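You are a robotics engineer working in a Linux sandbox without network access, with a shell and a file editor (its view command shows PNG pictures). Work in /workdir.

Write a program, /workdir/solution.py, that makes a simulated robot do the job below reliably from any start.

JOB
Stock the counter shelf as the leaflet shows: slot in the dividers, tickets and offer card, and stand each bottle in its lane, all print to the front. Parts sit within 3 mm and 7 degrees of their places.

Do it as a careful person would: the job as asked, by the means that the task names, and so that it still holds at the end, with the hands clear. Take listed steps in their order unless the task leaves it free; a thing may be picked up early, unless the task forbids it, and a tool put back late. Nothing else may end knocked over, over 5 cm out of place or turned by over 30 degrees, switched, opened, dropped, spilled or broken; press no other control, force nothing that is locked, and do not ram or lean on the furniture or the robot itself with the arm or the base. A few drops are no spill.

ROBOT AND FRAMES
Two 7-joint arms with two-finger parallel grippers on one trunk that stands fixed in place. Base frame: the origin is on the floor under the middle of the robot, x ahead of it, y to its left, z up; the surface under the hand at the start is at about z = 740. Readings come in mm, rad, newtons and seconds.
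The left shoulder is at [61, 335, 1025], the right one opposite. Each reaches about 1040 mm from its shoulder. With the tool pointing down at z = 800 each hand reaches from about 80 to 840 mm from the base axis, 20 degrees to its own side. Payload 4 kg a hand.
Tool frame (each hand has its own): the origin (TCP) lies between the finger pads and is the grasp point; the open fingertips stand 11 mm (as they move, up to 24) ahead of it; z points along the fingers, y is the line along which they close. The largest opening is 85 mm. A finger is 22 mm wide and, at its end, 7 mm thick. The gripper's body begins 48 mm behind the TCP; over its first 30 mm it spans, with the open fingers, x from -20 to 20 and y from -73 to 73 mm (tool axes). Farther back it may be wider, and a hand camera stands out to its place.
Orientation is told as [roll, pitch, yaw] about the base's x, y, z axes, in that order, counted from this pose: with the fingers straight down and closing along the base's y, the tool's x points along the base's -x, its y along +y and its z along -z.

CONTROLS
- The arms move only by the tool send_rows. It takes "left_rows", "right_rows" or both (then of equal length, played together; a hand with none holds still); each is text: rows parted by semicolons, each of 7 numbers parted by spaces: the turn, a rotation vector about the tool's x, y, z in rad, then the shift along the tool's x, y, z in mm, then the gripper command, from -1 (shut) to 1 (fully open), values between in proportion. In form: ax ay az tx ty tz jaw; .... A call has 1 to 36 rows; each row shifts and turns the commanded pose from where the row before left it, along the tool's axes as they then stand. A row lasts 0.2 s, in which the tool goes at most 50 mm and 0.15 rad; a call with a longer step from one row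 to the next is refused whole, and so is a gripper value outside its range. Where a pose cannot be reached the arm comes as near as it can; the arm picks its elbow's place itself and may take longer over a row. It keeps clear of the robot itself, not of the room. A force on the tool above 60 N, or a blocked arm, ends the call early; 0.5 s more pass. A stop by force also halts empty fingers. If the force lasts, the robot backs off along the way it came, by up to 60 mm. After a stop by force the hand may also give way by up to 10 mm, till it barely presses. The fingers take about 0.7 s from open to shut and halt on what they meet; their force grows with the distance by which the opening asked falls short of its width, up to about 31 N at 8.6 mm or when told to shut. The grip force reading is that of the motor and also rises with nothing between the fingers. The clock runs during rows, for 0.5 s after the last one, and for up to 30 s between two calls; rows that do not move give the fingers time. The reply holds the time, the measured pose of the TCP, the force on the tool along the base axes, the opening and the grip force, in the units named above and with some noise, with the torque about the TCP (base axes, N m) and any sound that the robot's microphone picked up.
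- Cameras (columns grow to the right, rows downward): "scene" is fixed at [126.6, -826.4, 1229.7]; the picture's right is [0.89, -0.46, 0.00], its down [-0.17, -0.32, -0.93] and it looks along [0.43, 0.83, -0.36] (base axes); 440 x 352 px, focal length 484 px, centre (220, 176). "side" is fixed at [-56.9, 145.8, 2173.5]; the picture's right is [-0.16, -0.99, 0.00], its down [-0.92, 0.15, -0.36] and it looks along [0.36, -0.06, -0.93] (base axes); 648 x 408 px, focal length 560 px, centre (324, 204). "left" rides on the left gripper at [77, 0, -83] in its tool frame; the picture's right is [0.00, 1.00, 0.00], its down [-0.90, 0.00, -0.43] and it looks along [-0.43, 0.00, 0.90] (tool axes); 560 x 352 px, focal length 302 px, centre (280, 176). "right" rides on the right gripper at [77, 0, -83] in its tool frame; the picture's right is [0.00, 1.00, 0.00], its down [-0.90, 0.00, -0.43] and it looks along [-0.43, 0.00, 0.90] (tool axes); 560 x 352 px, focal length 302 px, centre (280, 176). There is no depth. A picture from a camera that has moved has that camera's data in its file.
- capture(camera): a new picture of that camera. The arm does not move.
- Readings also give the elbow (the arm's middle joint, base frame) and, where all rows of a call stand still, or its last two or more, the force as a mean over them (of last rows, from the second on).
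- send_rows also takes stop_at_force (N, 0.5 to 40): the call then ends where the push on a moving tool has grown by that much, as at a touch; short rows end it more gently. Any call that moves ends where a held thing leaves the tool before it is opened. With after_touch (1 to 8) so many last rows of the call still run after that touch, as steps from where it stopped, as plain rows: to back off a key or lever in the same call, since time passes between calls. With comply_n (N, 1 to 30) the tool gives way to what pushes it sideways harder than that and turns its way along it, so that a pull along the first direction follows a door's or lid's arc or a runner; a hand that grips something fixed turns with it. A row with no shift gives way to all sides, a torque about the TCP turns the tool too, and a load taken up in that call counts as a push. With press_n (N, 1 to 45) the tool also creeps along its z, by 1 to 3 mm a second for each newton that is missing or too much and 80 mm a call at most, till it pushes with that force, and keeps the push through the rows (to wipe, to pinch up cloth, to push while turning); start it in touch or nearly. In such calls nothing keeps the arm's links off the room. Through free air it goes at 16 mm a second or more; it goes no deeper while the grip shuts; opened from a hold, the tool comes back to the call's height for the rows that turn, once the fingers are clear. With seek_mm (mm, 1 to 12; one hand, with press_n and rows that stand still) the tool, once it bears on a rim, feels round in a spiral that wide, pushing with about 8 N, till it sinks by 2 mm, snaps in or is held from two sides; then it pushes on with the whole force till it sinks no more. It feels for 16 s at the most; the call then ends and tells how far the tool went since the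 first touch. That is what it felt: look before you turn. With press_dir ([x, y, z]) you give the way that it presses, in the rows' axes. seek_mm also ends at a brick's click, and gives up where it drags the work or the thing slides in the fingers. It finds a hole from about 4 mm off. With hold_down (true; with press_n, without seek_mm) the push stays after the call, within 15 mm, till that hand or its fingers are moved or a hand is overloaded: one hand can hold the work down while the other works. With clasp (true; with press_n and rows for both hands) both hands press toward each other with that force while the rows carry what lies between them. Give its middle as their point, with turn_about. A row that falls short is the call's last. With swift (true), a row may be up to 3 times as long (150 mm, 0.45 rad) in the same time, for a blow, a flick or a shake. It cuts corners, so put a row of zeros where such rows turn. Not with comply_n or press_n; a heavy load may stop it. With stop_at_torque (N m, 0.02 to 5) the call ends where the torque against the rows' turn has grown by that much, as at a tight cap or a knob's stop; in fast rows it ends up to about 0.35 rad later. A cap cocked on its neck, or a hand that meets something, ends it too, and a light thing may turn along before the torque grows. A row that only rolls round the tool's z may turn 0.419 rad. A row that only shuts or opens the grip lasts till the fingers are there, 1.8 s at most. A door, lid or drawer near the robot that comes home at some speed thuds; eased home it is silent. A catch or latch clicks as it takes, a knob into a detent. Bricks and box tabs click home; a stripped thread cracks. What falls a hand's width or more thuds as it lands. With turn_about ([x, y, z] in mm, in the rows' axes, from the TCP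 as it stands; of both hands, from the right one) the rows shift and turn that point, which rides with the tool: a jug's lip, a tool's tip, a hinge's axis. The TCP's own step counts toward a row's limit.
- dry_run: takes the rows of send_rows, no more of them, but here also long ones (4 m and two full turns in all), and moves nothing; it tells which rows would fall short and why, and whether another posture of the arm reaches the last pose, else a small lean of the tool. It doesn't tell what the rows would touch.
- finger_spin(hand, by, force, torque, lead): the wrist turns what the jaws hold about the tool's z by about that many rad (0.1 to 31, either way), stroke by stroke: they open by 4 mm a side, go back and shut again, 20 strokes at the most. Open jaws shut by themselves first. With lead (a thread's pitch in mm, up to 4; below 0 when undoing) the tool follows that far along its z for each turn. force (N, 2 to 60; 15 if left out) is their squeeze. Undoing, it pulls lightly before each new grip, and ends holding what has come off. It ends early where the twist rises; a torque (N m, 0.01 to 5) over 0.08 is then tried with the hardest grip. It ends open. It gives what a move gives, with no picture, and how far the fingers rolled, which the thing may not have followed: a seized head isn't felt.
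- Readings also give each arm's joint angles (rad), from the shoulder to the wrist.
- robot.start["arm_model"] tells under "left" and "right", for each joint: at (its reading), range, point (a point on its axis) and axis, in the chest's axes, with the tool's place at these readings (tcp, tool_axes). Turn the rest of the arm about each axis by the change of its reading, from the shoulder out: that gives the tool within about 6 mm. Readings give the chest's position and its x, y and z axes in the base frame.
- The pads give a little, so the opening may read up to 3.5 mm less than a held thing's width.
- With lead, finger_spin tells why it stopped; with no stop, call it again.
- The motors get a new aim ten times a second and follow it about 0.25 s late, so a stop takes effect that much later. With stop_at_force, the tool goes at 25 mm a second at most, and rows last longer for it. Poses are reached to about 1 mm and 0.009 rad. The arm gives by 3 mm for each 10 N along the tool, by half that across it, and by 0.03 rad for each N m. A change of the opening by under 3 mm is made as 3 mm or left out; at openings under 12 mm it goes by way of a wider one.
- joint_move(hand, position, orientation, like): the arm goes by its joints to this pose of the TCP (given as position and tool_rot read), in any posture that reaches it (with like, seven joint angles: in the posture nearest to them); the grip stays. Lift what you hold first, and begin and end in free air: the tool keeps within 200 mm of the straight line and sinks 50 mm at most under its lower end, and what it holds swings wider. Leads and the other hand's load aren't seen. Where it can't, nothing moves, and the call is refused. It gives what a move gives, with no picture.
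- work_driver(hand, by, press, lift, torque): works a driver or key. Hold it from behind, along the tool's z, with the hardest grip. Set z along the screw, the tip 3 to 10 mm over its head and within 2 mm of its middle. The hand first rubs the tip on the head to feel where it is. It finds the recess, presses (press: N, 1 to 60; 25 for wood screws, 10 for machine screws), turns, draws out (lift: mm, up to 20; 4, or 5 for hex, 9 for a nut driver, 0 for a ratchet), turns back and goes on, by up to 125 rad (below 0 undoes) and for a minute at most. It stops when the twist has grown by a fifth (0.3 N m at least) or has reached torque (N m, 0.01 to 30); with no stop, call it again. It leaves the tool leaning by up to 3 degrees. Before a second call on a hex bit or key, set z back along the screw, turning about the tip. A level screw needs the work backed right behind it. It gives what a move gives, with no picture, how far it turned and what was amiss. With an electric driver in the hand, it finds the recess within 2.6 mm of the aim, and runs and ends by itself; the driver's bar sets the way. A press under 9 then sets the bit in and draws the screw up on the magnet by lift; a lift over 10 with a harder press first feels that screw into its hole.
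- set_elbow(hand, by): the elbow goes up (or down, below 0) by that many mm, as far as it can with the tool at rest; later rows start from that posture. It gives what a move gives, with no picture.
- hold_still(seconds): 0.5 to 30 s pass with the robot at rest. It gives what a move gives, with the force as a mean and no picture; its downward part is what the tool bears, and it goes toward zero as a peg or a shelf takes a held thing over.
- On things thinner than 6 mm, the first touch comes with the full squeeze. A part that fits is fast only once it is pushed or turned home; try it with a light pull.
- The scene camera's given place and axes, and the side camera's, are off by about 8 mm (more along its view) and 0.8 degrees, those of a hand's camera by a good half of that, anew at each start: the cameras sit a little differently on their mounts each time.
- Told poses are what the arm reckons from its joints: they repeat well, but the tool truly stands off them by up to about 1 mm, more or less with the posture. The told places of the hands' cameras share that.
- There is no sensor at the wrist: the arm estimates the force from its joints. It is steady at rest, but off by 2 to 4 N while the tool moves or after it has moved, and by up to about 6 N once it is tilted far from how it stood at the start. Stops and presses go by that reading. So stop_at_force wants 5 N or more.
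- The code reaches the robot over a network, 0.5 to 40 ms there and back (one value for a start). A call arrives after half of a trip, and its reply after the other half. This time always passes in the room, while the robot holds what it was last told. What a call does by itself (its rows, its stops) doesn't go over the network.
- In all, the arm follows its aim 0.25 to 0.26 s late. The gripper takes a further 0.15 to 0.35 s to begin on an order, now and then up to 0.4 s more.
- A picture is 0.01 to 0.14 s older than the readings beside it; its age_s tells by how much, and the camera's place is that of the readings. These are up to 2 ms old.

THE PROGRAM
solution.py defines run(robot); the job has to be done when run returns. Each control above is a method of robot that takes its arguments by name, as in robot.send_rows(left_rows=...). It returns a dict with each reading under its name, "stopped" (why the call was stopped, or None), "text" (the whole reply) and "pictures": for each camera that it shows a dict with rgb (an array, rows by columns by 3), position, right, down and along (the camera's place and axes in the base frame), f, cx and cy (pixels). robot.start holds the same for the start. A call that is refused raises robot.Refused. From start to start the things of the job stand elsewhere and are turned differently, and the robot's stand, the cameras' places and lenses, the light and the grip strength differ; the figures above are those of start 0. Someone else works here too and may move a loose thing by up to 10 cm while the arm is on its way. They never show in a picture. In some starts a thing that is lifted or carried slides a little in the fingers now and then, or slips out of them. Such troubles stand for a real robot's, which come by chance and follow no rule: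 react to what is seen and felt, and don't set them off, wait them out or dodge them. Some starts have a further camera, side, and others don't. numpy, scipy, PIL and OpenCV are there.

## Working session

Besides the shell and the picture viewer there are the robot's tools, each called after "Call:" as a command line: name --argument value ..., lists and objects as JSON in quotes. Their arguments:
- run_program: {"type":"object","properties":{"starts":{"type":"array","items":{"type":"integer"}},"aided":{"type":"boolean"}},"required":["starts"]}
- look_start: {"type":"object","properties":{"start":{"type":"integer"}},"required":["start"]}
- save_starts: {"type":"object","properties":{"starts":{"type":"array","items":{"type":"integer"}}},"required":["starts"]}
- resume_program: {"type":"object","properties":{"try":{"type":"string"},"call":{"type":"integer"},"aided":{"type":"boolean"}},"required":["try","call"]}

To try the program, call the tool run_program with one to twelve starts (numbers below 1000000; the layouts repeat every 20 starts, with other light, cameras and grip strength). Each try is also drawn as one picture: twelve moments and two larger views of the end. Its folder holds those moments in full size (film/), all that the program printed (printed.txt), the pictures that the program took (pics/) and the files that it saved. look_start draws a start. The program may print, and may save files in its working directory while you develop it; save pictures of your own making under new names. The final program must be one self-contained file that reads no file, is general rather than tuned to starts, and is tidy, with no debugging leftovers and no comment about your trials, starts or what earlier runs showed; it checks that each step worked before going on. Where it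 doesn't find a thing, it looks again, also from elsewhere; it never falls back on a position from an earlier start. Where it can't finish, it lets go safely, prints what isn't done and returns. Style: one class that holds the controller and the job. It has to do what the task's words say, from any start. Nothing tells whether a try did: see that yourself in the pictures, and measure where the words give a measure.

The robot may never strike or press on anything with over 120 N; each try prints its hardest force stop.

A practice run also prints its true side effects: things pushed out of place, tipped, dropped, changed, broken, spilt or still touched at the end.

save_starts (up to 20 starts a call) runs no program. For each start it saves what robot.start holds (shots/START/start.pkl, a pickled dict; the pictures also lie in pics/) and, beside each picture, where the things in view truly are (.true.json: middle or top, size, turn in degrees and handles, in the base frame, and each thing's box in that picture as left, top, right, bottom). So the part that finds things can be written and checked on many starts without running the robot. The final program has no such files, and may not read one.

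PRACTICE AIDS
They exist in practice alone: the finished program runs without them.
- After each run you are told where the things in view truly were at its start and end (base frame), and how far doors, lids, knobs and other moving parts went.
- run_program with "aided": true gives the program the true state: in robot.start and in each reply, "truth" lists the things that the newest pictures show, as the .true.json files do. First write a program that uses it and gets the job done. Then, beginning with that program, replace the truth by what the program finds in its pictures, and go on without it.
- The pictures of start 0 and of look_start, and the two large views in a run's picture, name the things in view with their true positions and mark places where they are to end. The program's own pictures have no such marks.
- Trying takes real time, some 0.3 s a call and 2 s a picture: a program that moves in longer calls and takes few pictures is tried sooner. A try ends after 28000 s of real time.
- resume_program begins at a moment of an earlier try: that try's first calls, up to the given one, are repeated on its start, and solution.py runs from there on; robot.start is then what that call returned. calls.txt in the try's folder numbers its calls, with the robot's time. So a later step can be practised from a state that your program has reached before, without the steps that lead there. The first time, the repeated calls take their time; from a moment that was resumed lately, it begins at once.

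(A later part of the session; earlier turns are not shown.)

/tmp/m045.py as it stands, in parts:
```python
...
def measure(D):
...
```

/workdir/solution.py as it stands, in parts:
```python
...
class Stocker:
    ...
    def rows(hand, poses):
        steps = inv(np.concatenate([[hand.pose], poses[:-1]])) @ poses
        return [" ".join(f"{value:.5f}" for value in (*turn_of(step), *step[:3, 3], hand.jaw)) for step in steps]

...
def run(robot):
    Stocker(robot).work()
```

Call:
run_program --starts '[213,214,215,216,217,218,219,220,221,222,223,224]' --aided false

```text
start 213: the program ran to its end; ended at 1464 s after 841 calls; force stops 0; side effects: none; picture: runs/046_start213/film.png
truly, at the start (base frame, mm): counter shelf middle [519.0, -15.0, 827.0], turned -101.0 degrees; shelf divider middle [343.0, 156.0, 776.0], turned -97.0 degrees; shelf divider middle [380.0, 152.0, 776.0], turned -97.0 degrees; shelf divider middle [331.0, 55.0, 776.0], turned -97.0 degrees; shelf divider middle [368.0, 51.0, 776.0], turned -97.0 degrees; shelf ticket middle [347.0, -130.0, 768.0], turned -97.0 degrees; shelf ticket middle [319.0, -46.0, 768.0], turned -97.0 degrees; shelf ticket middle [390.0, -95.0, 768.0], turned -97.0 degrees; shelf ticket middle [310.0, -126.0, 768.0], turned -97.0 degrees; shelf ticket middle [357.0, -51.0, 768.0], turned -97.0 degrees; special offer card middle [412.0, 97.0, 787.0], turned -97.0 degrees; small toilet gel bottle middle [381.0, -271.0, 819.0], turned -72.0 degrees; small toilet gel bottle middle [461.0, -357.0, 819.0], turned -81.0 degrees; small floor cleaner bottle middle [380.0, -382.0, 819.0], turned -29.0 degrees; small floor cleaner bottle middle [551.0, -277.0, 819.0], turned -127.0 degrees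; small dish liquid bottle middle [466.0, -274.0, 819.0], turned 38.0 degrees
truly, at the end (base frame, mm): counter shelf middle [519.0, -15.0, 827.0], turned -101.0 degrees; shelf divider middle [500.0, -116.0, 776.0], turned -11.0 degrees; shelf divider middle [538.0, 85.0, 776.0], turned -11.0 degrees; shelf divider middle [512.0, -49.0, 776.0], turned -11.0 degrees; shelf divider middle [525.0, 18.0, 776.0], turned -11.0 degrees; shelf ticket middle [480.0, 131.0, 768.0], turned -101.0 degrees; shelf ticket middle [467.0, 64.0, 768.0], turned -100.0 degrees; shelf ticket middle [454.0, -3.0, 768.0], turned -100.0 degrees; shelf ticket middle [430.0, -137.0, 768.0], turned -101.0 degrees; shelf ticket middle [442.0, -71.0, 768.0], turned -100.0 degrees; special offer card middle [585.0, -28.0, 940.0], turned -101.0 degrees; small toilet gel bottle middle [564.0, 115.0, 823.0], turned -101.0 degrees; small toilet gel bottle middle [524.0, 121.0, 823.0], turned -100.0 degrees; small floor cleaner bottle middle [512.0, 57.0, 823.0], turned -100.0 degrees; small floor cleaner bottle middle [552.0, 47.0, 823.0], turned -99.0 degrees; small dish liquid bottle middle [541.0, -18.0, 823.0], turned -99.0 degrees

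start 214: the program ran to its end; ended at 1665 s after 947 calls; force stops 0; side effects: none; picture: runs/046_start214/film.png
truly, at the start (base frame, mm): counter shelf middle [557.0, 57.0, 827.0], turned -80.0 degrees; shelf divider middle [332.0, 202.0, 776.0], turned -89.0 degrees; shelf divider middle [370.0, 203.0, 776.0], turned -89.0 degrees; shelf divider middle [334.0, 100.0, 776.0], turned -89.0 degrees; shelf divider middle [372.0, 101.0, 776.0], turned -89.0 degrees; shelf ticket middle [376.0, -81.0, 768.0], turned -89.0 degrees; shelf ticket middle [337.0, -2.0, 768.0], turned -89.0 degrees; shelf ticket middle [413.0, -41.0, 768.0], turned -89.0 degrees; shelf ticket middle [338.0, -82.0, 768.0], turned -89.0 degrees; shelf ticket middle [375.0, -1.0, 768.0], turned -89.0 degrees; special offer card middle [409.0, 152.0, 787.0], turned -89.0 degrees; small toilet gel bottle middle [428.0, -210.0, 819.0], turned 79.0 degrees; small toilet gel bottle middle [517.0, -311.0, 819.0], turned 116.0 degrees; small floor cleaner bottle middle [432.0, -300.0, 819.0], turned 156.0 degrees; small floor cleaner bottle middle [592.0, -207.0, 819.0], turned -119.0 degrees; small dish liquid bottle middle [507.0, -215.0, 819.0], turned 46.0 degrees
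truly, at the end (base frame, mm): counter shelf middle [557.0, 57.0, 827.0], turned -80.0 degrees; shelf divider middle [574.0, -44.0, 776.0], turned 10.0 degrees; shelf divider middle [538.0, 157.0, 776.0], turned 10.0 degrees; shelf divider middle [562.0, 23.0, 776.0], turned 10.0 degrees; shelf divider middle [551.0, 90.0, 776.0], turned 10.0 degrees; shelf ticket middle [468.0, 179.0, 768.0], turned -80.0 degrees; shelf ticket middle [480.0, 112.0, 768.0], turned -80.0 degrees; shelf ticket middle [491.0, 44.0, 768.0], turned -79.0 degrees; shelf ticket middle [516.0, -89.0, 768.0], turned -80.0 degrees; shelf ticket middle [503.0, -22.0, 768.0], turned -80.0 degrees; special offer card middle [622.0, 68.0, 940.0], turned -79.0 degrees; small toilet gel bottle middle [553.0, 195.0, 823.0], turned -80.0 degrees; small toilet gel bottle middle [513.0, 188.0, 823.0], turned -80.0 degrees; small floor cleaner bottle middle [525.0, 121.0, 823.0], turned -80.0 degrees; small floor cleaner bottle middle [565.0, 126.0, 823.0], turned -80.0 degrees; small dish liquid bottle middle [578.0, 59.0, 823.0], turned -79.0 degrees
Setback: the left hand has lost its part
Setback: the left hand has lost its part

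start 215: the program ran to its end; ended at 1422 s after 846 calls; force stops 0; side effects: none; picture: runs/046_start215/film.png
truly, at the start (base frame, mm): counter shelf middle [502.0, 32.0, 827.0], turned -96.0 degrees; shelf divider middle [302.0, 166.0, 776.0], turned -95.0 degrees; shelf divider middle [339.0, 163.0, 776.0], turned -95.0 degrees; shelf divider middle [293.0, 64.0, 776.0], turned -95.0 degrees; shelf divider middle [331.0, 61.0, 776.0], turned -95.0 degrees; shelf ticket middle [285.0, -37.0, 768.0], turned -95.0 degrees; shelf ticket middle [358.0, -83.0, 768.0], turned -95.0 degrees; shelf ticket middle [279.0, -117.0, 768.0], turned -95.0 degrees; shelf ticket middle [323.0, -40.0, 768.0], turned -95.0 degrees; special offer card middle [373.0, 109.0, 787.0], turned -95.0 degrees; small toilet gel bottle middle [331.0, -263.0, 819.0], turned 175.0 degrees; small toilet gel bottle middle [410.0, -360.0, 819.0], turned 102.0 degrees; small floor cleaner bottle middle [326.0, -349.0, 819.0], turned -23.0 degrees; small floor cleaner bottle middle [517.0, -287.0, 819.0], turned 73.0 degrees; small dish liquid bottle middle [431.0, -274.0, 819.0], turned -6.0 degrees; small dish liquid bottle middle [494.0, -372.0, 819.0], turned -178.0 degrees
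truly, at the end (base frame, mm): counter shelf middle [502.0, 32.0, 827.0], turned -96.0 degrees; shelf divider middle [491.0, -70.0, 776.0], turned -6.0 degrees; shelf divider middle [512.0, 133.0, 776.0], turned -6.0 degrees; shelf divider middle [497.0, -2.0, 776.0], turned -6.0 degrees; shelf divider middle [506.0, 65.0, 776.0], turned -6.0 degrees; shelf ticket middle [450.0, 174.0, 768.0], turned -96.0 degrees; shelf ticket middle [443.0, 106.0, 768.0], turned -96.0 degrees; shelf ticket middle [436.0, 39.0, 768.0], turned -96.0 degrees; shelf ticket middle [422.0, -96.0, 768.0], turned -96.0 degrees; shelf ticket middle [429.0, -28.0, 768.0], turned -96.0 degrees; special offer card middle [567.0, 24.0, 940.0], turned -96.0 degrees; small toilet gel bottle middle [536.0, 164.0, 823.0], turned -95.0 degrees; small toilet gel bottle middle [497.0, 171.0, 823.0], turned -96.0 degrees; small floor cleaner bottle middle [488.0, 103.0, 823.0], turned -96.0 degrees; small floor cleaner bottle middle [530.0, 96.0, 823.0], turned -96.0 degrees; small dish liquid bottle middle [523.0, 31.0, 823.0], turned -96.0 degrees

start 216: the program ran to its end; ended at 1770 s after 1024 calls; force stops 0; side effects: none; picture: runs/046_start216/film.png
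truly, at the start (base frame, mm): counter shelf middle [634.0, 38.0, 827.0], turned -84.0 degrees; shelf divider middle [414.0, 179.0, 776.0], turned -89.0 degrees; shelf divider middle [452.0, 180.0, 776.0], turned -89.0 degrees; shelf divider middle [416.0, 77.0, 776.0], turned -89.0 degrees; shelf divider middle [454.0, 78.0, 776.0], turned -89.0 degrees; shelf ticket middle [458.0, -104.0, 768.0], turned -89.0 degrees; shelf ticket middle [418.0, -25.0, 768.0], turned -89.0 degrees; shelf ticket middle [495.0, -63.0, 768.0], turned -89.0 degrees; shelf ticket middle [420.0, -105.0, 768.0], turned -89.0 degrees; shelf ticket middle [456.0, -24.0, 768.0], turned -89.0 degrees; special offer card middle [491.0, 130.0, 787.0], turned -89.0 degrees; small toilet gel bottle middle [511.0, -220.0, 819.0], turned 99.0 degrees; small toilet gel bottle middle [615.0, -319.0, 819.0], turned 108.0 degrees; small floor cleaner bottle middle [513.0, -329.0, 819.0], turned -13.0 degrees; small floor cleaner bottle middle [679.0, -227.0, 819.0], turned -123.0 degrees; small dish liquid bottle middle [594.0, -230.0, 819.0], turned 42.0 degrees
truly, at the end (base frame, mm): counter shelf middle [634.0, 38.0, 827.0], turned -84.0 degrees; shelf divider middle [645.0, -64.0, 776.0], turned 7.0 degrees; shelf divider middle [623.0, 139.0, 776.0], turned 6.0 degrees; shelf divider middle [637.0, 4.0, 776.0], turned 6.0 degrees; shelf divider middle [630.0, 72.0, 776.0], turned 6.0 degrees; shelf ticket middle [553.0, 167.0, 768.0], turned -84.0 degrees; shelf ticket middle [561.0, 98.0, 768.0], turned -84.0 degrees; shelf ticket middle [569.0, 30.0, 768.0], turned -83.0 degrees; shelf ticket middle [584.0, -104.0, 768.0], turned -84.0 degrees; shelf ticket middle [576.0, -37.0,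 768.0], turned -83.0 degrees; special offer card middle [702.0, 45.0, 940.0], turned -84.0 degrees; small toilet gel bottle middle [640.0, 175.0, 823.0], turned -84.0 degrees; small toilet gel bottle middle [597.0, 170.0, 823.0], turned -83.0 degrees; small floor cleaner bottle middle [606.0, 103.0, 823.0], turned -83.0 degrees; small floor cleaner bottle middle [649.0, 108.0, 823.0], turned -83.0 degrees; small dish liquid bottle middle [655.0, 41.0, 823.0], turned -85.0 degrees

start 217: the program ran to its end; ended at 1658 s after 958 calls; force stops 0; side effects: none; picture: runs/046_start217/film.png
truly, at the start (base frame, mm): counter shelf middle [477.0, 80.0, 827.0], turned -97.0 degrees; shelf divider middle [262.0, 223.0, 776.0], turned -88.0 degrees; shelf divider middle [300.0, 224.0, 776.0], turned -88.0 degrees; shelf divider middle [265.0, 121.0, 776.0], turned -88.0 degrees; shelf divider middle [303.0, 122.0, 776.0], turned -88.0 degrees; shelf ticket middle [309.0, -60.0, 768.0], turned -88.0 degrees; shelf ticket middle [268.0, 19.0, 768.0], turned -88.0 degrees; shelf ticket middle [346.0, -19.0, 768.0], turned -88.0 degrees; shelf ticket middle [271.0, -61.0, 768.0], turned -88.0 degrees; shelf ticket middle [306.0, 20.0, 768.0], turned -88.0 degrees; special offer card middle [340.0, 174.0, 787.0], turned -88.0 degrees; small toilet gel bottle middle [333.0, -183.0, 819.0], turned -69.0 degrees; small toilet gel bottle middle [419.0, -278.0, 819.0], turned 111.0 degrees; small floor cleaner bottle middle [337.0, -292.0, 819.0], turned 22.0 degrees; small floor cleaner bottle middle [503.0, -181.0, 819.0], turned -124.0 degrees; small dish liquid bottle middle [418.0, -182.0, 819.0], turned 41.0 degrees
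truly, at the end (base frame, mm): counter shelf middle [477.0, 80.0, 827.0], turned -97.0 degrees; shelf divider middle [465.0, -21.0, 776.0], turned -7.0 degrees; shelf divider middle [489.0, 182.0, 776.0], turned -7.0 degrees; shelf divider middle [472.0, 47.0, 776.0], turned -7.0 degrees; shelf divider middle [480.0, 114.0, 776.0], turned -7.0 degrees; shelf ticket middle [427.0, 224.0, 768.0], turned -97.0 degrees; shelf ticket middle [420.0, 157.0, 768.0], turned -97.0 degrees; shelf ticket middle [411.0, 89.0, 768.0], turned -97.0 degrees; shelf ticket middle [395.0, -48.0, 768.0], turned -97.0 degrees; shelf ticket middle [403.0, 21.0, 768.0], turned -97.0 degrees; special offer card middle [543.0, 73.0, 940.0], turned -97.0 degrees; small toilet gel bottle middle [514.0, 214.0, 823.0], turned -98.0 degrees; small toilet gel bottle middle [472.0, 218.0, 823.0], turned -97.0 degrees; small floor cleaner bottle middle [464.0, 151.0, 823.0], turned -97.0 degrees; small floor cleaner bottle middle [504.0, 145.0, 823.0], turned -97.0 degrees; small dish liquid bottle middle [496.0, 79.0, 823.0], turned -96.0 degrees

start 218: the program ran to its end; ended at 1607 s after 948 calls; force stops 0; side effects: none; picture: runs/046_start218/film.png
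truly, at the start (base frame, mm): counter shelf middle [637.0, 32.0, 827.0], turned -88.0 degrees; shelf divider middle [437.0, 139.0, 776.0], turned -87.0 degrees; shelf divider middle [475.0, 141.0, 776.0], turned -87.0 degrees; shelf divider middle [442.0, 37.0, 776.0], turned -87.0 degrees; shelf divider middle [480.0, 39.0, 776.0], turned -87.0 degrees; shelf ticket middle [489.0, -143.0, 768.0], turned -87.0 degrees; shelf ticket middle [447.0, -65.0, 768.0], turned -87.0 degrees; shelf ticket middle [525.0, -101.0, 768.0], turned -87.0 degrees; shelf ticket middle [451.0, -145.0, 768.0], turned -87.0 degrees; shelf ticket middle [485.0, -63.0, 768.0], turned -87.0 degrees; special offer card middle [516.0, 92.0, 787.0], turned -87.0 degrees; small toilet gel bottle middle [535.0, -306.0, 819.0], turned -57.0 degrees; small toilet gel bottle middle [637.0, -369.0, 819.0], turned 120.0 degrees; small floor cleaner bottle middle [554.0, -384.0, 819.0], turned -5.0 degrees; small floor cleaner bottle middle [705.0, -260.0, 819.0], turned -115.0 degrees; small dish liquid bottle middle [621.0, -275.0, 819.0], turned 50.0 degrees
truly, at the end (base frame, mm): counter shelf middle [637.0, 32.0, 827.0], turned -88.0 degrees; shelf divider middle [640.0, -70.0, 776.0], turned 2.0 degrees; shelf divider middle [634.0, 134.0, 776.0], turned 2.0 degrees; shelf divider middle [638.0, -2.0, 776.0], turned 2.0 degrees; shelf divider middle [635.0, 65.0, 776.0], turned 2.0 degrees; shelf ticket middle [566.0, 166.0, 768.0], turned -88.0 degrees; shelf ticket middle [568.0, 98.0, 768.0], turned -88.0 degrees; shelf ticket middle [571.0, 30.0, 768.0], turned -88.0 degrees; shelf ticket middle [576.0, -106.0, 768.0], turned -88.0 degrees; shelf ticket middle [573.0, -38.0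, 768.0], turned -88.0 degrees; special offer card middle [703.0, 34.0, 940.0], turned -88.0 degrees; small toilet gel bottle middle [654.0, 169.0, 823.0], turned -87.0 degrees; small toilet gel bottle middle [612.0, 168.0, 823.0], turned -88.0 degrees; small floor cleaner bottle middle [614.0, 99.0, 823.0], turned -87.0 degrees; small floor cleaner bottle middle [655.0, 100.0, 823.0], turned -88.0 degrees; small dish liquid bottle middle [658.0, 32.0, 823.0], turned -87.0 degrees
Setback: the ticket 3 is not as it was

start 219: the program ran to its end; ended at 1519 s after 874 calls; force stops 0; side effects: none; picture: runs/046_start219/film.png
truly, at the start (base frame, mm): counter shelf middle [594.0, 31.0, 827.0], turned -89.0 degrees; shelf divider middle [362.0, 150.0, 776.0], turned -84.0 degrees; shelf divider middle [400.0, 154.0, 776.0], turned -84.0 degrees; shelf divider middle [373.0, 49.0, 776.0], turned -84.0 degrees; shelf divider middle [410.0, 53.0, 776.0], turned -84.0 degrees; shelf ticket middle [430.0, -128.0, 768.0], turned -84.0 degrees; shelf ticket middle [384.0, -53.0, 768.0], turned -84.0 degrees; shelf ticket middle [463.0, -85.0, 768.0], turned -84.0 degrees; shelf ticket middle [392.0, -132.0, 768.0], turned -84.0 degrees; shelf ticket middle [421.0, -49.0, 768.0], turned -84.0 degrees; special offer card middle [443.0, 107.0, 787.0], turned -84.0 degrees; small toilet gel bottle middle [463.0, -256.0, 819.0], turned -69.0 degrees; small toilet gel bottle middle [550.0, -350.0, 819.0], turned 111.0 degrees; small floor cleaner bottle middle [474.0, -334.0, 819.0], turned 151.0 degrees; small floor cleaner bottle middle [642.0, -270.0, 819.0], turned -160.0 degrees; small dish liquid bottle middle [537.0, -261.0, 819.0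], turned -31.0 degrees
truly, at the end (base frame, mm): counter shelf middle [594.0, 31.0, 827.0], turned -89.0 degrees; shelf divider middle [595.0, -71.0, 776.0], turned 1.0 degrees; shelf divider middle [592.0, 133.0, 776.0], turned 1.0 degrees; shelf divider middle [594.0, -2.0, 776.0], turned 1.0 degrees; shelf divider middle [593.0, 65.0, 776.0], turned 1.0 degrees; shelf ticket middle [526.0, 166.0, 768.0], turned -89.0 degrees; shelf ticket middle [526.0, 98.0, 768.0], turned -89.0 degrees; shelf ticket middle [527.0, 30.0, 768.0], turned -89.0 degrees; shelf ticket middle [530.0, -106.0, 768.0], turned -89.0 degrees; shelf ticket middle [529.0, -38.0, 768.0], turned -89.0 degrees; special offer card middle [660.0, 32.0, 940.0], turned -89.0 degrees; small toilet gel bottle middle [612.0, 166.0, 823.0], turned -88.0 degrees; small toilet gel bottle middle [570.0, 167.0, 823.0], turned -90.0 degrees; small floor cleaner bottle middle [572.0, 98.0, 823.0], turned -90.0 degrees; small floor cleaner bottle middle [613.0, 99.0, 823.0], turned -89.0 degrees; small dish liquid bottle middle [616.0, 32.0, 823.0], turned -87.0 degrees
Setback: the right hand has lost its part
Setback: the left hand has lost its part
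Setback: the right hand has lost its part

start 220: the program ran to its end; ended at 1677 s after 929 calls; force stops 0; side effects: none; picture: runs/046_start220/film.png
truly, at the start (base frame, mm): counter shelf middle [577.0, 26.0, 827.0], turned 85.0 degrees; shelf divider middle [340.0, 150.0, 776.0], turned -84.0 degrees; shelf divider middle [377.0, 155.0, 776.0], turned -84.0 degrees; shelf divider middle [351.0, 49.0, 776.0], turned -84.0 degrees; shelf divider middle [388.0, 53.0, 776.0], turned -84.0 degrees; shelf ticket middle [408.0, -128.0, 768.0], turned -84.0 degrees; shelf ticket middle [362.0, -52.0, 768.0], turned -84.0 degrees; shelf ticket middle [441.0, -84.0, 768.0], turned -84.0 degrees; shelf ticket middle [370.0, -132.0, 768.0], turned -84.0 degrees; shelf ticket middle [399.0, -48.0, 768.0], turned -84.0 degrees; special offer card middle [421.0, 108.0, 787.0], turned -84.0 degrees; small toilet gel bottle middle [452.0, -243.0, 819.0], turned -64.0 degrees; small toilet gel bottle middle [547.0, -329.0, 819.0], turned 116.0 degrees; small floor cleaner bottle middle [463.0, -338.0, 819.0], turned -9.0 degrees; small floor cleaner bottle middle [621.0, -224.0, 819.0], turned -119.0 degrees; small dish liquid bottle middle [546.0, -216.0, 819.0], turned -130.0 degrees
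truly, at the end (base frame, mm): counter shelf middle [577.0, 26.0, 827.0], turned 85.0 degrees; shelf divider middle [586.0, 128.0, 776.0], turned 175.0 degrees; shelf divider middle [580.0, 60.0, 776.0], turned 175.0 degrees; shelf divider middle [573.0, -7.0, 776.0], turned 175.0 degrees; shelf divider middle [569.0, -75.0, 776.0], turned 175.0 degrees; shelf ticket middle [631.0, -116.0, 768.0], turned 85.0 degrees; shelf ticket middle [637.0, -47.0, 768.0], turned 86.0 degrees; shelf ticket middle [643.0, 22.0, 768.0], turned 85.0 degrees; shelf ticket middle [654.0, 156.0, 768.0], turned 85.0 degrees; shelf ticket middle [649.0, 88.0, 768.0], turned 85.0 degrees; special offer card middle [511.0, 32.0, 940.0], turned 85.0 degrees; small toilet gel bottle middle [544.0, -108.0, 823.0], turned 85.0 degrees; small toilet gel bottle middle [585.0, -111.0, 823.0], turned 85.0 degrees; small floor cleaner bottle middle [592.0, -44.0, 823.0], turned 86.0 degrees; small floor cleaner bottle middle [552.0, -40.0, 823.0], turned 85.0 degrees; small dish liquid bottle middle [555.0, 28.0, 823.0], turned 85.0 degrees
Setback: the ticket 3 is not as it was

start 221: the program ran to its end; ended at 1368 s after 810 calls; force stops 0; side effects: none; picture: runs/046_start221/film.png
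truly, at the start (base frame, mm): counter shelf middle [620.0, 19.0, 827.0], turned -94.0 degrees; shelf divider middle [440.0, 192.0, 776.0], turned -96.0 degrees; shelf divider middle [478.0, 188.0, 776.0], turned -96.0 degrees; shelf divider middle [429.0, 91.0, 776.0], turned -96.0 degrees; shelf divider middle [466.0, 86.0, 776.0], turned -96.0 degrees; shelf ticket middle [447.0, -95.0, 768.0], turned -96.0 degrees; shelf ticket middle [418.0, -11.0, 768.0], turned -96.0 degrees; shelf ticket middle [489.0, -59.0, 768.0], turned -96.0 degrees; shelf ticket middle [409.0, -90.0, 768.0], turned -96.0 degrees; shelf ticket middle [455.0, -15.0, 768.0], turned -96.0 degrees; special offer card middle [510.0, 133.0, 787.0], turned -96.0 degrees; small toilet gel bottle middle [484.0, -230.0, 819.0], turned -73.0 degrees; small toilet gel bottle middle [582.0, -335.0, 819.0], turned -103.0 degrees; small floor cleaner bottle middle [480.0, -326.0, 819.0], turned -18.0 degrees; small floor cleaner bottle middle [665.0, -232.0, 819.0], turned -146.0 degrees; small dish liquid bottle middle [569.0, -234.0, 819.0], turned 37.0 degrees
truly, at the end (base frame, mm): counter shelf middle [620.0, 19.0, 827.0], turned -94.0 degrees; shelf divider middle [614.0, -83.0, 776.0], turned -4.0 degrees; shelf divider middle [627.0, 120.0, 776.0], turned -4.0 degrees; shelf divider middle [619.0, -15.0, 776.0], turned -3.0 degrees; shelf divider middle [623.0, 52.0, 776.0], turned -3.0 degrees; shelf ticket middle [563.0, 158.0, 768.0], turned -94.0 degrees; shelf ticket middle [558.0, 91.0, 768.0], turned -94.0 degrees; shelf ticket middle [555.0, 23.0, 768.0], turned -94.0 degrees; shelf ticket middle [546.0, -114.0, 768.0], turned -94.0 degrees; shelf ticket middle [550.0, -45.0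, 768.0], turned -94.0 degrees; special offer card middle [686.0, 15.0, 940.0], turned -94.0 degrees; small toilet gel bottle middle [651.0, 153.0, 823.0], turned -95.0 degrees; small toilet gel bottle middle [608.0, 155.0, 823.0], turned -93.0 degrees; small floor cleaner bottle middle [604.0, 87.0, 823.0], turned -94.0 degrees; small floor cleaner bottle middle [645.0, 86.0, 823.0], turned -94.0 degrees; small dish liquid bottle middle [641.0, 17.0, 823.0], turned -94.0 degrees
Setback: the ticket 3 is not as it was

start 222: the program ran to its end; ended at 1504 s after 864 calls; force stops 0; side effects: none; picture: runs/046_start222/film.png
truly, at the start (base frame, mm): counter shelf middle [596.0, 27.0, 827.0], turned -85.0 degrees; shelf divider middle [381.0, 161.0, 776.0], turned -88.0 degrees; shelf divider middle [419.0, 162.0, 776.0], turned -88.0 degrees; shelf divider middle [384.0, 59.0, 776.0], turned -88.0 degrees; shelf divider middle [422.0, 60.0, 776.0], turned -88.0 degrees; shelf ticket middle [427.0, -122.0, 768.0], turned -88.0 degrees; shelf ticket middle [387.0, -43.0, 768.0], turned -88.0 degrees; shelf ticket middle [464.0, -81.0, 768.0], turned -88.0 degrees; shelf ticket middle [389.0, -123.0, 768.0], turned -88.0 degrees; shelf ticket middle [425.0, -42.0, 768.0], turned -88.0 degrees; special offer card middle [458.0, 112.0, 787.0], turned -88.0 degrees; small toilet gel bottle middle [449.0, -236.0, 819.0], turned -24.0 degrees; small toilet gel bottle middle [551.0, -337.0, 819.0], turned 111.0 degrees; small floor cleaner bottle middle [466.0, -338.0, 819.0], turned -14.0 degrees; small floor cleaner bottle middle [634.0, -240.0, 819.0], turned -124.0 degrees; small dish liquid bottle middle [549.0, -241.0, 819.0],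 turned 41.0 degrees
truly, at the end (base frame, mm): counter shelf middle [596.0, 27.0, 827.0], turned -85.0 degrees; shelf divider middle [604.0, -74.0, 776.0], turned 5.0 degrees; shelf divider middle [587.0, 129.0, 776.0], turned 5.0 degrees; shelf divider middle [599.0, -7.0, 776.0], turned 5.0 degrees; shelf divider middle [592.0, 61.0, 776.0], turned 5.0 degrees; shelf ticket middle [518.0, 157.0, 768.0], turned -84.0 degrees; shelf ticket middle [524.0, 89.0, 768.0], turned -85.0 degrees; shelf ticket middle [531.0, 21.0, 768.0], turned -85.0 degrees; shelf ticket middle [542.0, -114.0, 768.0], turned -85.0 degrees; shelf ticket middle [536.0, -47.0, 768.0], turned -85.0 degrees; special offer card middle [662.0, 32.0, 940.0], turned -85.0 degrees; small toilet gel bottle middle [604.0, 165.0, 823.0], turned -85.0 degrees; small toilet gel bottle middle [563.0, 162.0, 823.0], turned -85.0 degrees; small floor cleaner bottle middle [569.0, 93.0, 823.0], turned -85.0 degrees; small floor cleaner bottle middle [610.0, 97.0, 823.0], turned -85.0 degrees; small dish liquid bottle middle [616.0, 30.0, 823.0], turned -85.0 degrees

start 223: the program ran to its end; ended at 1399 s after 807 calls; force stops 0; side effects: none; picture: runs/046_start223/film.png
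truly, at the start (base frame, mm): counter shelf middle [519.0, -35.0, 827.0], turned -77.0 degrees; shelf divider middle [303.0, 84.0, 776.0], turned -86.0 degrees; shelf divider middle [341.0, 87.0, 776.0], turned -86.0 degrees; shelf divider middle [310.0, -18.0, 776.0], turned -86.0 degrees; shelf divider middle [348.0, -15.0, 776.0], turned -86.0 degrees; shelf ticket middle [361.0, -196.0, 768.0], turned -86.0 degrees; shelf ticket middle [317.0, -119.0, 768.0], turned -86.0 degrees; shelf ticket middle [396.0, -154.0, 768.0], turned -86.0 degrees; shelf ticket middle [323.0, -199.0, 768.0], turned -86.0 degrees; shelf ticket middle [355.0, -117.0, 768.0], turned -86.0 degrees; special offer card middle [382.0, 39.0, 787.0], turned -86.0 degrees; small toilet gel bottle middle [386.0, -336.0, 819.0], turned -68.0 degrees; small toilet gel bottle middle [475.0, -428.0, 819.0], turned 112.0 degrees; small floor cleaner bottle middle [396.0, -450.0, 819.0], turned 86.0 degrees; small floor cleaner bottle middle [556.0, -329.0, 819.0], turned -123.0 degrees; small dish liquid bottle middle [455.0, -310.0, 819.0], turned -140.0 degrees
truly, at the end (base frame, mm): counter shelf middle [519.0, -35.0, 827.0], turned -77.0 degrees; shelf divider middle [543.0, -134.0, 776.0], turned 13.0 degrees; shelf divider middle [497.0, 65.0, 776.0], turned 13.0 degrees; shelf divider middle [528.0, -67.0, 776.0], turned 13.0 degrees; shelf divider middle [513.0, -1.0, 776.0], turned 13.0 degrees; shelf ticket middle [425.0, 83.0, 768.0], turned -77.0 degrees; shelf ticket middle [439.0, 17.0, 768.0], turned -77.0 degrees; shelf ticket middle [455.0, -49.0, 768.0], turned -77.0 degrees; shelf ticket middle [485.0, -183.0, 768.0], turned -77.0 degrees; shelf ticket middle [470.0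, -116.0, 768.0], turned -77.0 degrees; special offer card middle [584.0, -20.0, 940.0], turned -77.0 degrees; small toilet gel bottle middle [509.0, 104.0, 823.0], turned -77.0 degrees; small toilet gel bottle middle [468.0, 94.0, 823.0], turned -78.0 degrees; small floor cleaner bottle middle [483.0, 28.0, 823.0], turned -77.0 degrees; small floor cleaner bottle middle [524.0, 36.0, 823.0], turned -77.0 degrees; small dish liquid bottle middle [539.0, -31.0, 823.0], turned -76.0 degrees

start 224: the program ran to its end; ended at 1935 s after 1124 calls; force stops 0; side effects: none; picture: runs/046_start224/film.png
truly, at the start (base frame, mm): counter shelf middle [528.0, 38.0, 827.0], turned -94.0 degrees; shelf divider middle [351.0, 160.0, 776.0], turned -100.0 degrees; shelf divider middle [389.0, 154.0, 776.0], turned -100.0 degrees; shelf divider middle [334.0, 60.0, 776.0], turned -100.0 degrees; shelf divider middle [371.0, 53.0, 776.0], turned -100.0 degrees; shelf ticket middle [340.0, -126.0, 768.0], turned -100.0 degrees; shelf ticket middle [316.0, -41.0, 768.0], turned -100.0 degrees; shelf ticket middle [384.0, -93.0, 768.0], turned -100.0 degrees; shelf ticket middle [302.0, -119.0, 768.0], turned -100.0 degrees; shelf ticket middle [353.0, -47.0, 768.0], turned -100.0 degrees; special offer card middle [417.0, 97.0, 787.0], turned -100.0 degrees; small toilet gel bottle middle [367.0, -259.0, 819.0], turned -72.0 degrees; small toilet gel bottle middle [448.0, -357.0, 819.0], turned 108.0 degrees; small floor cleaner bottle middle [363.0, -355.0, 819.0], turned -17.0 degrees; small floor cleaner bottle middle [536.0, -264.0, 819.0], turned -127.0 degrees; small dish liquid bottle middle [451.0, -261.0, 819.0], turned 38.0 degrees
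truly, at the end (base frame, mm): counter shelf middle [528.0, 38.0, 827.0], turned -94.0 degrees; shelf divider middle [521.0, -64.0, 776.0], turned -4.0 degrees; shelf divider middle [534.0, 140.0, 776.0], turned -4.0 degrees; shelf divider middle [525.0, 4.0, 776.0], turned -4.0 degrees; shelf divider middle [530.0, 72.0, 776.0], turned -4.0 degrees; shelf ticket middle [472.0, 179.0, 768.0], turned -94.0 degrees; shelf ticket middle [467.0, 111.0, 768.0], turned -94.0 degrees; shelf ticket middle [462.0, 44.0, 768.0], turned -94.0 degrees; shelf ticket middle [452.0, -94.0, 768.0], turned -94.0 degrees; shelf ticket middle [457.0, -24.0, 768.0], turned -94.0 degrees; special offer card middle [593.0, 32.0, 940.0], turned -94.0 degrees; small toilet gel bottle middle [558.0, 171.0, 823.0], turned -93.0 degrees; small toilet gel bottle middle [517.0, 174.0, 823.0], turned -94.0 degrees; small floor cleaner bottle middle [513.0, 107.0, 823.0], turned -93.0 degrees; small floor cleaner bottle middle [553.0, 105.0, 823.0], turned -93.0 degrees; small dish liquid bottle middle [549.0, 36.0, 823.0], turned -92.0 degrees
Setback: the left hand has lost its part
Setback: the right hand has lost its part
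```

```bash
cd /workdir && export OMP_NUM_THREADS=1 && cat > /tmp/m046.py <<'E'
import sys
sys.path.insert(0,'/tmp')
from m045 import measure
D={
213:"519 -15 -101|500 -116 -11;538 85 -11;512 -49 -11;525 18 -11|480 131 -101;467 64 -100;454 -3 -100;430 -137 -101;442 -71 -100|585 -28 -101|564 115 -101;524 121 -100;512 57 -100;552 47 -99;541 -18 -99",
214:"557 57 -80|574 -44 10;538 157 10;562 23 10;551 90 10|468 179 -80;480 112 -80;491 44 -79;516 -89 -80;503 -22 -80|622 68 -79|553 195 -80;513 188 -80;525 121 -80;565 126 -80;578 59 -79",
215:"502 32 -96|491 -70 -6;512 133 -6;497 -2 -6;506 65 -6|450 174 -96;443 106 -96;436 39 -96;422 -96 -96;429 -28 -96|567 24 -96|536 164 -95;497 171 -96;488 103 -96;530 96 -96;523 31 -96",
216:"634 38 -84|645 -64 7;623 139 6;637 4 6;630 72 6|553 167 -84;561 98 -84;569 30 -83;584 -104 -84;576 -37 -83|702 45 -84|640 175 -84;597 170 -83;606 103 -83;649 108 -83;655 41 -85",
217:"477 80 -97|465 -21 -7;489 182 -7;472 47 -7;480 114 -7|427 224 -97;420 157 -97;411 89 -97;395 -48 -97;403 21 -97|543 73 -97|514 214 -98;472 218 -97;464 151 -97;504 145 -97;496 79 -96",
218:"637 32 -88|640 -70 2;634 134 2;638 -2 2;635 65 2|566 166 -88;568 98 -88;571 30 -88;576 -106 -88;573 -38 -88|703 34 -88|654 169 -87;612 168 -88;614 99 -87;655 100 -88;658 32 -87",
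219:"594 31 -89|595 -71 1;592 133 1;594 -2 1;593 65 1|526 166 -89;526 98 -89;527 30 -89;530 -106 -89;529 -38 -89|660 32 -89|612 166 -88;570 167 -90;572 98 -90;613 99 -89;616 32 -87",
220:"577 26 85|586 128 175;580 60 175;573 -7 175;569 -75 175|631 -116 85;637 -47 86;643 22 85;654 156 85;649 88 85|511 32 85|544 -108 85;585 -111 85;592 -44 86;552 -40 85;555 28 85",
221:"620 19 -94|614 -83 -4;627 120 -4;619 -15 -3;623 52 -3|563 158 -94;558 91 -94;555 23 -94;546 -114 -94;550 -45 -94|686 15 -94|651 153 -95;608 155 -93;604 87 -94;645 86 -94;641 17 -94",
222:"596 27 -85|604 -74 5;587 129 5;599 -7 5;592 61 5|518 157 -84;524 89 -85;531 21 -85;542 -114 -85;536 -47 -85|662 32 -85|604 165 -85;563 162 -85;569 93 -85;610 97 -85;616 30 -85",
223:"519 -35 -77|543 -134 13;497 65 13;528 -67 13;513 -1 13|425 83 -77;439 17 -77;455 -49 -77;485 -183 -77;470 -116 -77|584 -20 -77|509 104 -77;468 94 -78;483 28 -77;524 36 -77;539 -31 -76",
224:"528 38 -94|521 -64 -4;534 140 -4;525 4 -4;530 72 -4|472 179 -94;467 111 -94;462 44 -94;452 -94 -94;457 -24 -94|593 32 -94|558 171 -93;517 174 -94;513 107 -93;553 105 -93;549 36 -92",
}
if __name__=='__main__':
    measure(D)
    import rows; rows.run('046',D)
E
python /tmp/m046.py; cmp solution.py runs/046_start224/solution.py && cmp solution.py solution_045.py && echo "same file"; echo "lost:"; grep -c "lost its part" runs/04[56]_*/printed.txt | tr '\n' ' '; echo; cat runs/04[56]_*/printed.txt | sort | uniq -c
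```

```text
213 worst mm div/ticket/card/bottle [0.8, 2.0, 1.0, 2.0] worst deg 2.0
214 worst mm div/ticket/card/bottle [1.4, 1.8, 0.6, 1.8] worst deg 1.0
215 worst mm div/ticket/card/bottle [1.4, 0.9, 1.4, 1.7] worst deg 1.0
216 worst mm div/ticket/card/bottle [0.8, 1.6, 2.1, 2.7] worst deg 1.0
217 worst mm div/ticket/card/bottle [1.2, 1.3, 1.1, 2.1] worst deg 1.0
218 worst mm div/ticket/card/bottle [1.3, 0.7, 0.4, 1.2] worst deg 1.0
219 worst mm div/ticket/card/bottle [1.2, 0.9, 0.3, 1.8] worst deg 2.0
220 worst mm div/ticket/card/bottle [1.4, 1.8, 0.2, 1.5] worst deg 1.0
221 worst mm div/ticket/card/bottle [1.4, 2.1, 0.6, 1.8] worst deg 1.0
222 worst mm div/ticket/card/bottle [1.3, 0.9, 0.8, 1.3] worst deg 1.0
223 worst mm div/ticket/card/bottle [1.8, 1.1, 0.4, 1.6] worst deg 1.0
224 worst mm div/ticket/card/bottle [1.1, 1.5, 1.8, 1.6] worst deg 2.0
213 113 [58, 59, 72, 74] [85, 86, 91, 103, 104, 106]
214 131 [74, 75] [101, 102]
215 113 [59, 74, 85] [86, 105, 106]
216 146 [76, 77] [93, 94, 117, 118, 122, 123, 128, 129, 135, 136]
217 129 [63, 84] [96, 121, 122]
218 129 [67, 68, 82, 83] [99, 100, 121, 122]
219 117 [62, 63, 77, 78, 83] [89, 90, 109, 110, 111]
220 127 [106] [111]
221 111 [61, 62, 76, 77] [88, 103]
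222 120 [60, 61, 65, 66, 80, 81] [92, 93, 108, 109, 112, 113, 114, 115]
223 109 [58, 59, 69, 74, 85] [86, 94, 96, 101, 102]
224 158 [67, 92, 97, 102, 107, 112] [127, 128, 146, 150, 151, 152]
same file
lost:
runs/045_start201/printed.txt:0 runs/045_start202/printed.txt:0 runs/045_start203/printed.txt:0 runs/045_start204/printed.txt:5 runs/045_start205/printed.txt:2 runs/045_start206/printed.txt:3 runs/045_start207/printed.txt:0 runs/045_start208/printed.txt:2 runs/045_start209/printed.txt:0 runs/045_start210/printed.txt:1 runs/045_start211/printed.txt:0 runs/045_start212/printed.txt:1 runs/046_start213/printed.txt:0 runs/046_start214/printed.txt:2 runs/046_start215/printed.txt:0 runs/046_start216/printed.txt:0 runs/046_start217/printed.txt:0 runs/046_start218/printed.txt:0 runs/046_start219/printed.txt:3 runs/046_start220/printed.txt:0 runs/046_start221/printed.txt:0 runs/046_start222/printed.txt:0 runs/046_start223/printed.txt:0 runs/046_start224/printed.txt:2 
      1 Setback: the card 0 is not as it was
      1 Setback: the fingers missed the divider 0
     13 Setback: the left hand has lost its part
      1 Setback: the right hand fell short by 23 mm
      1 Setback: the right hand fell short by 26 mm
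      8 Setback: the right hand has lost its part
      4 Setback: the ticket 3 is not as it was
```

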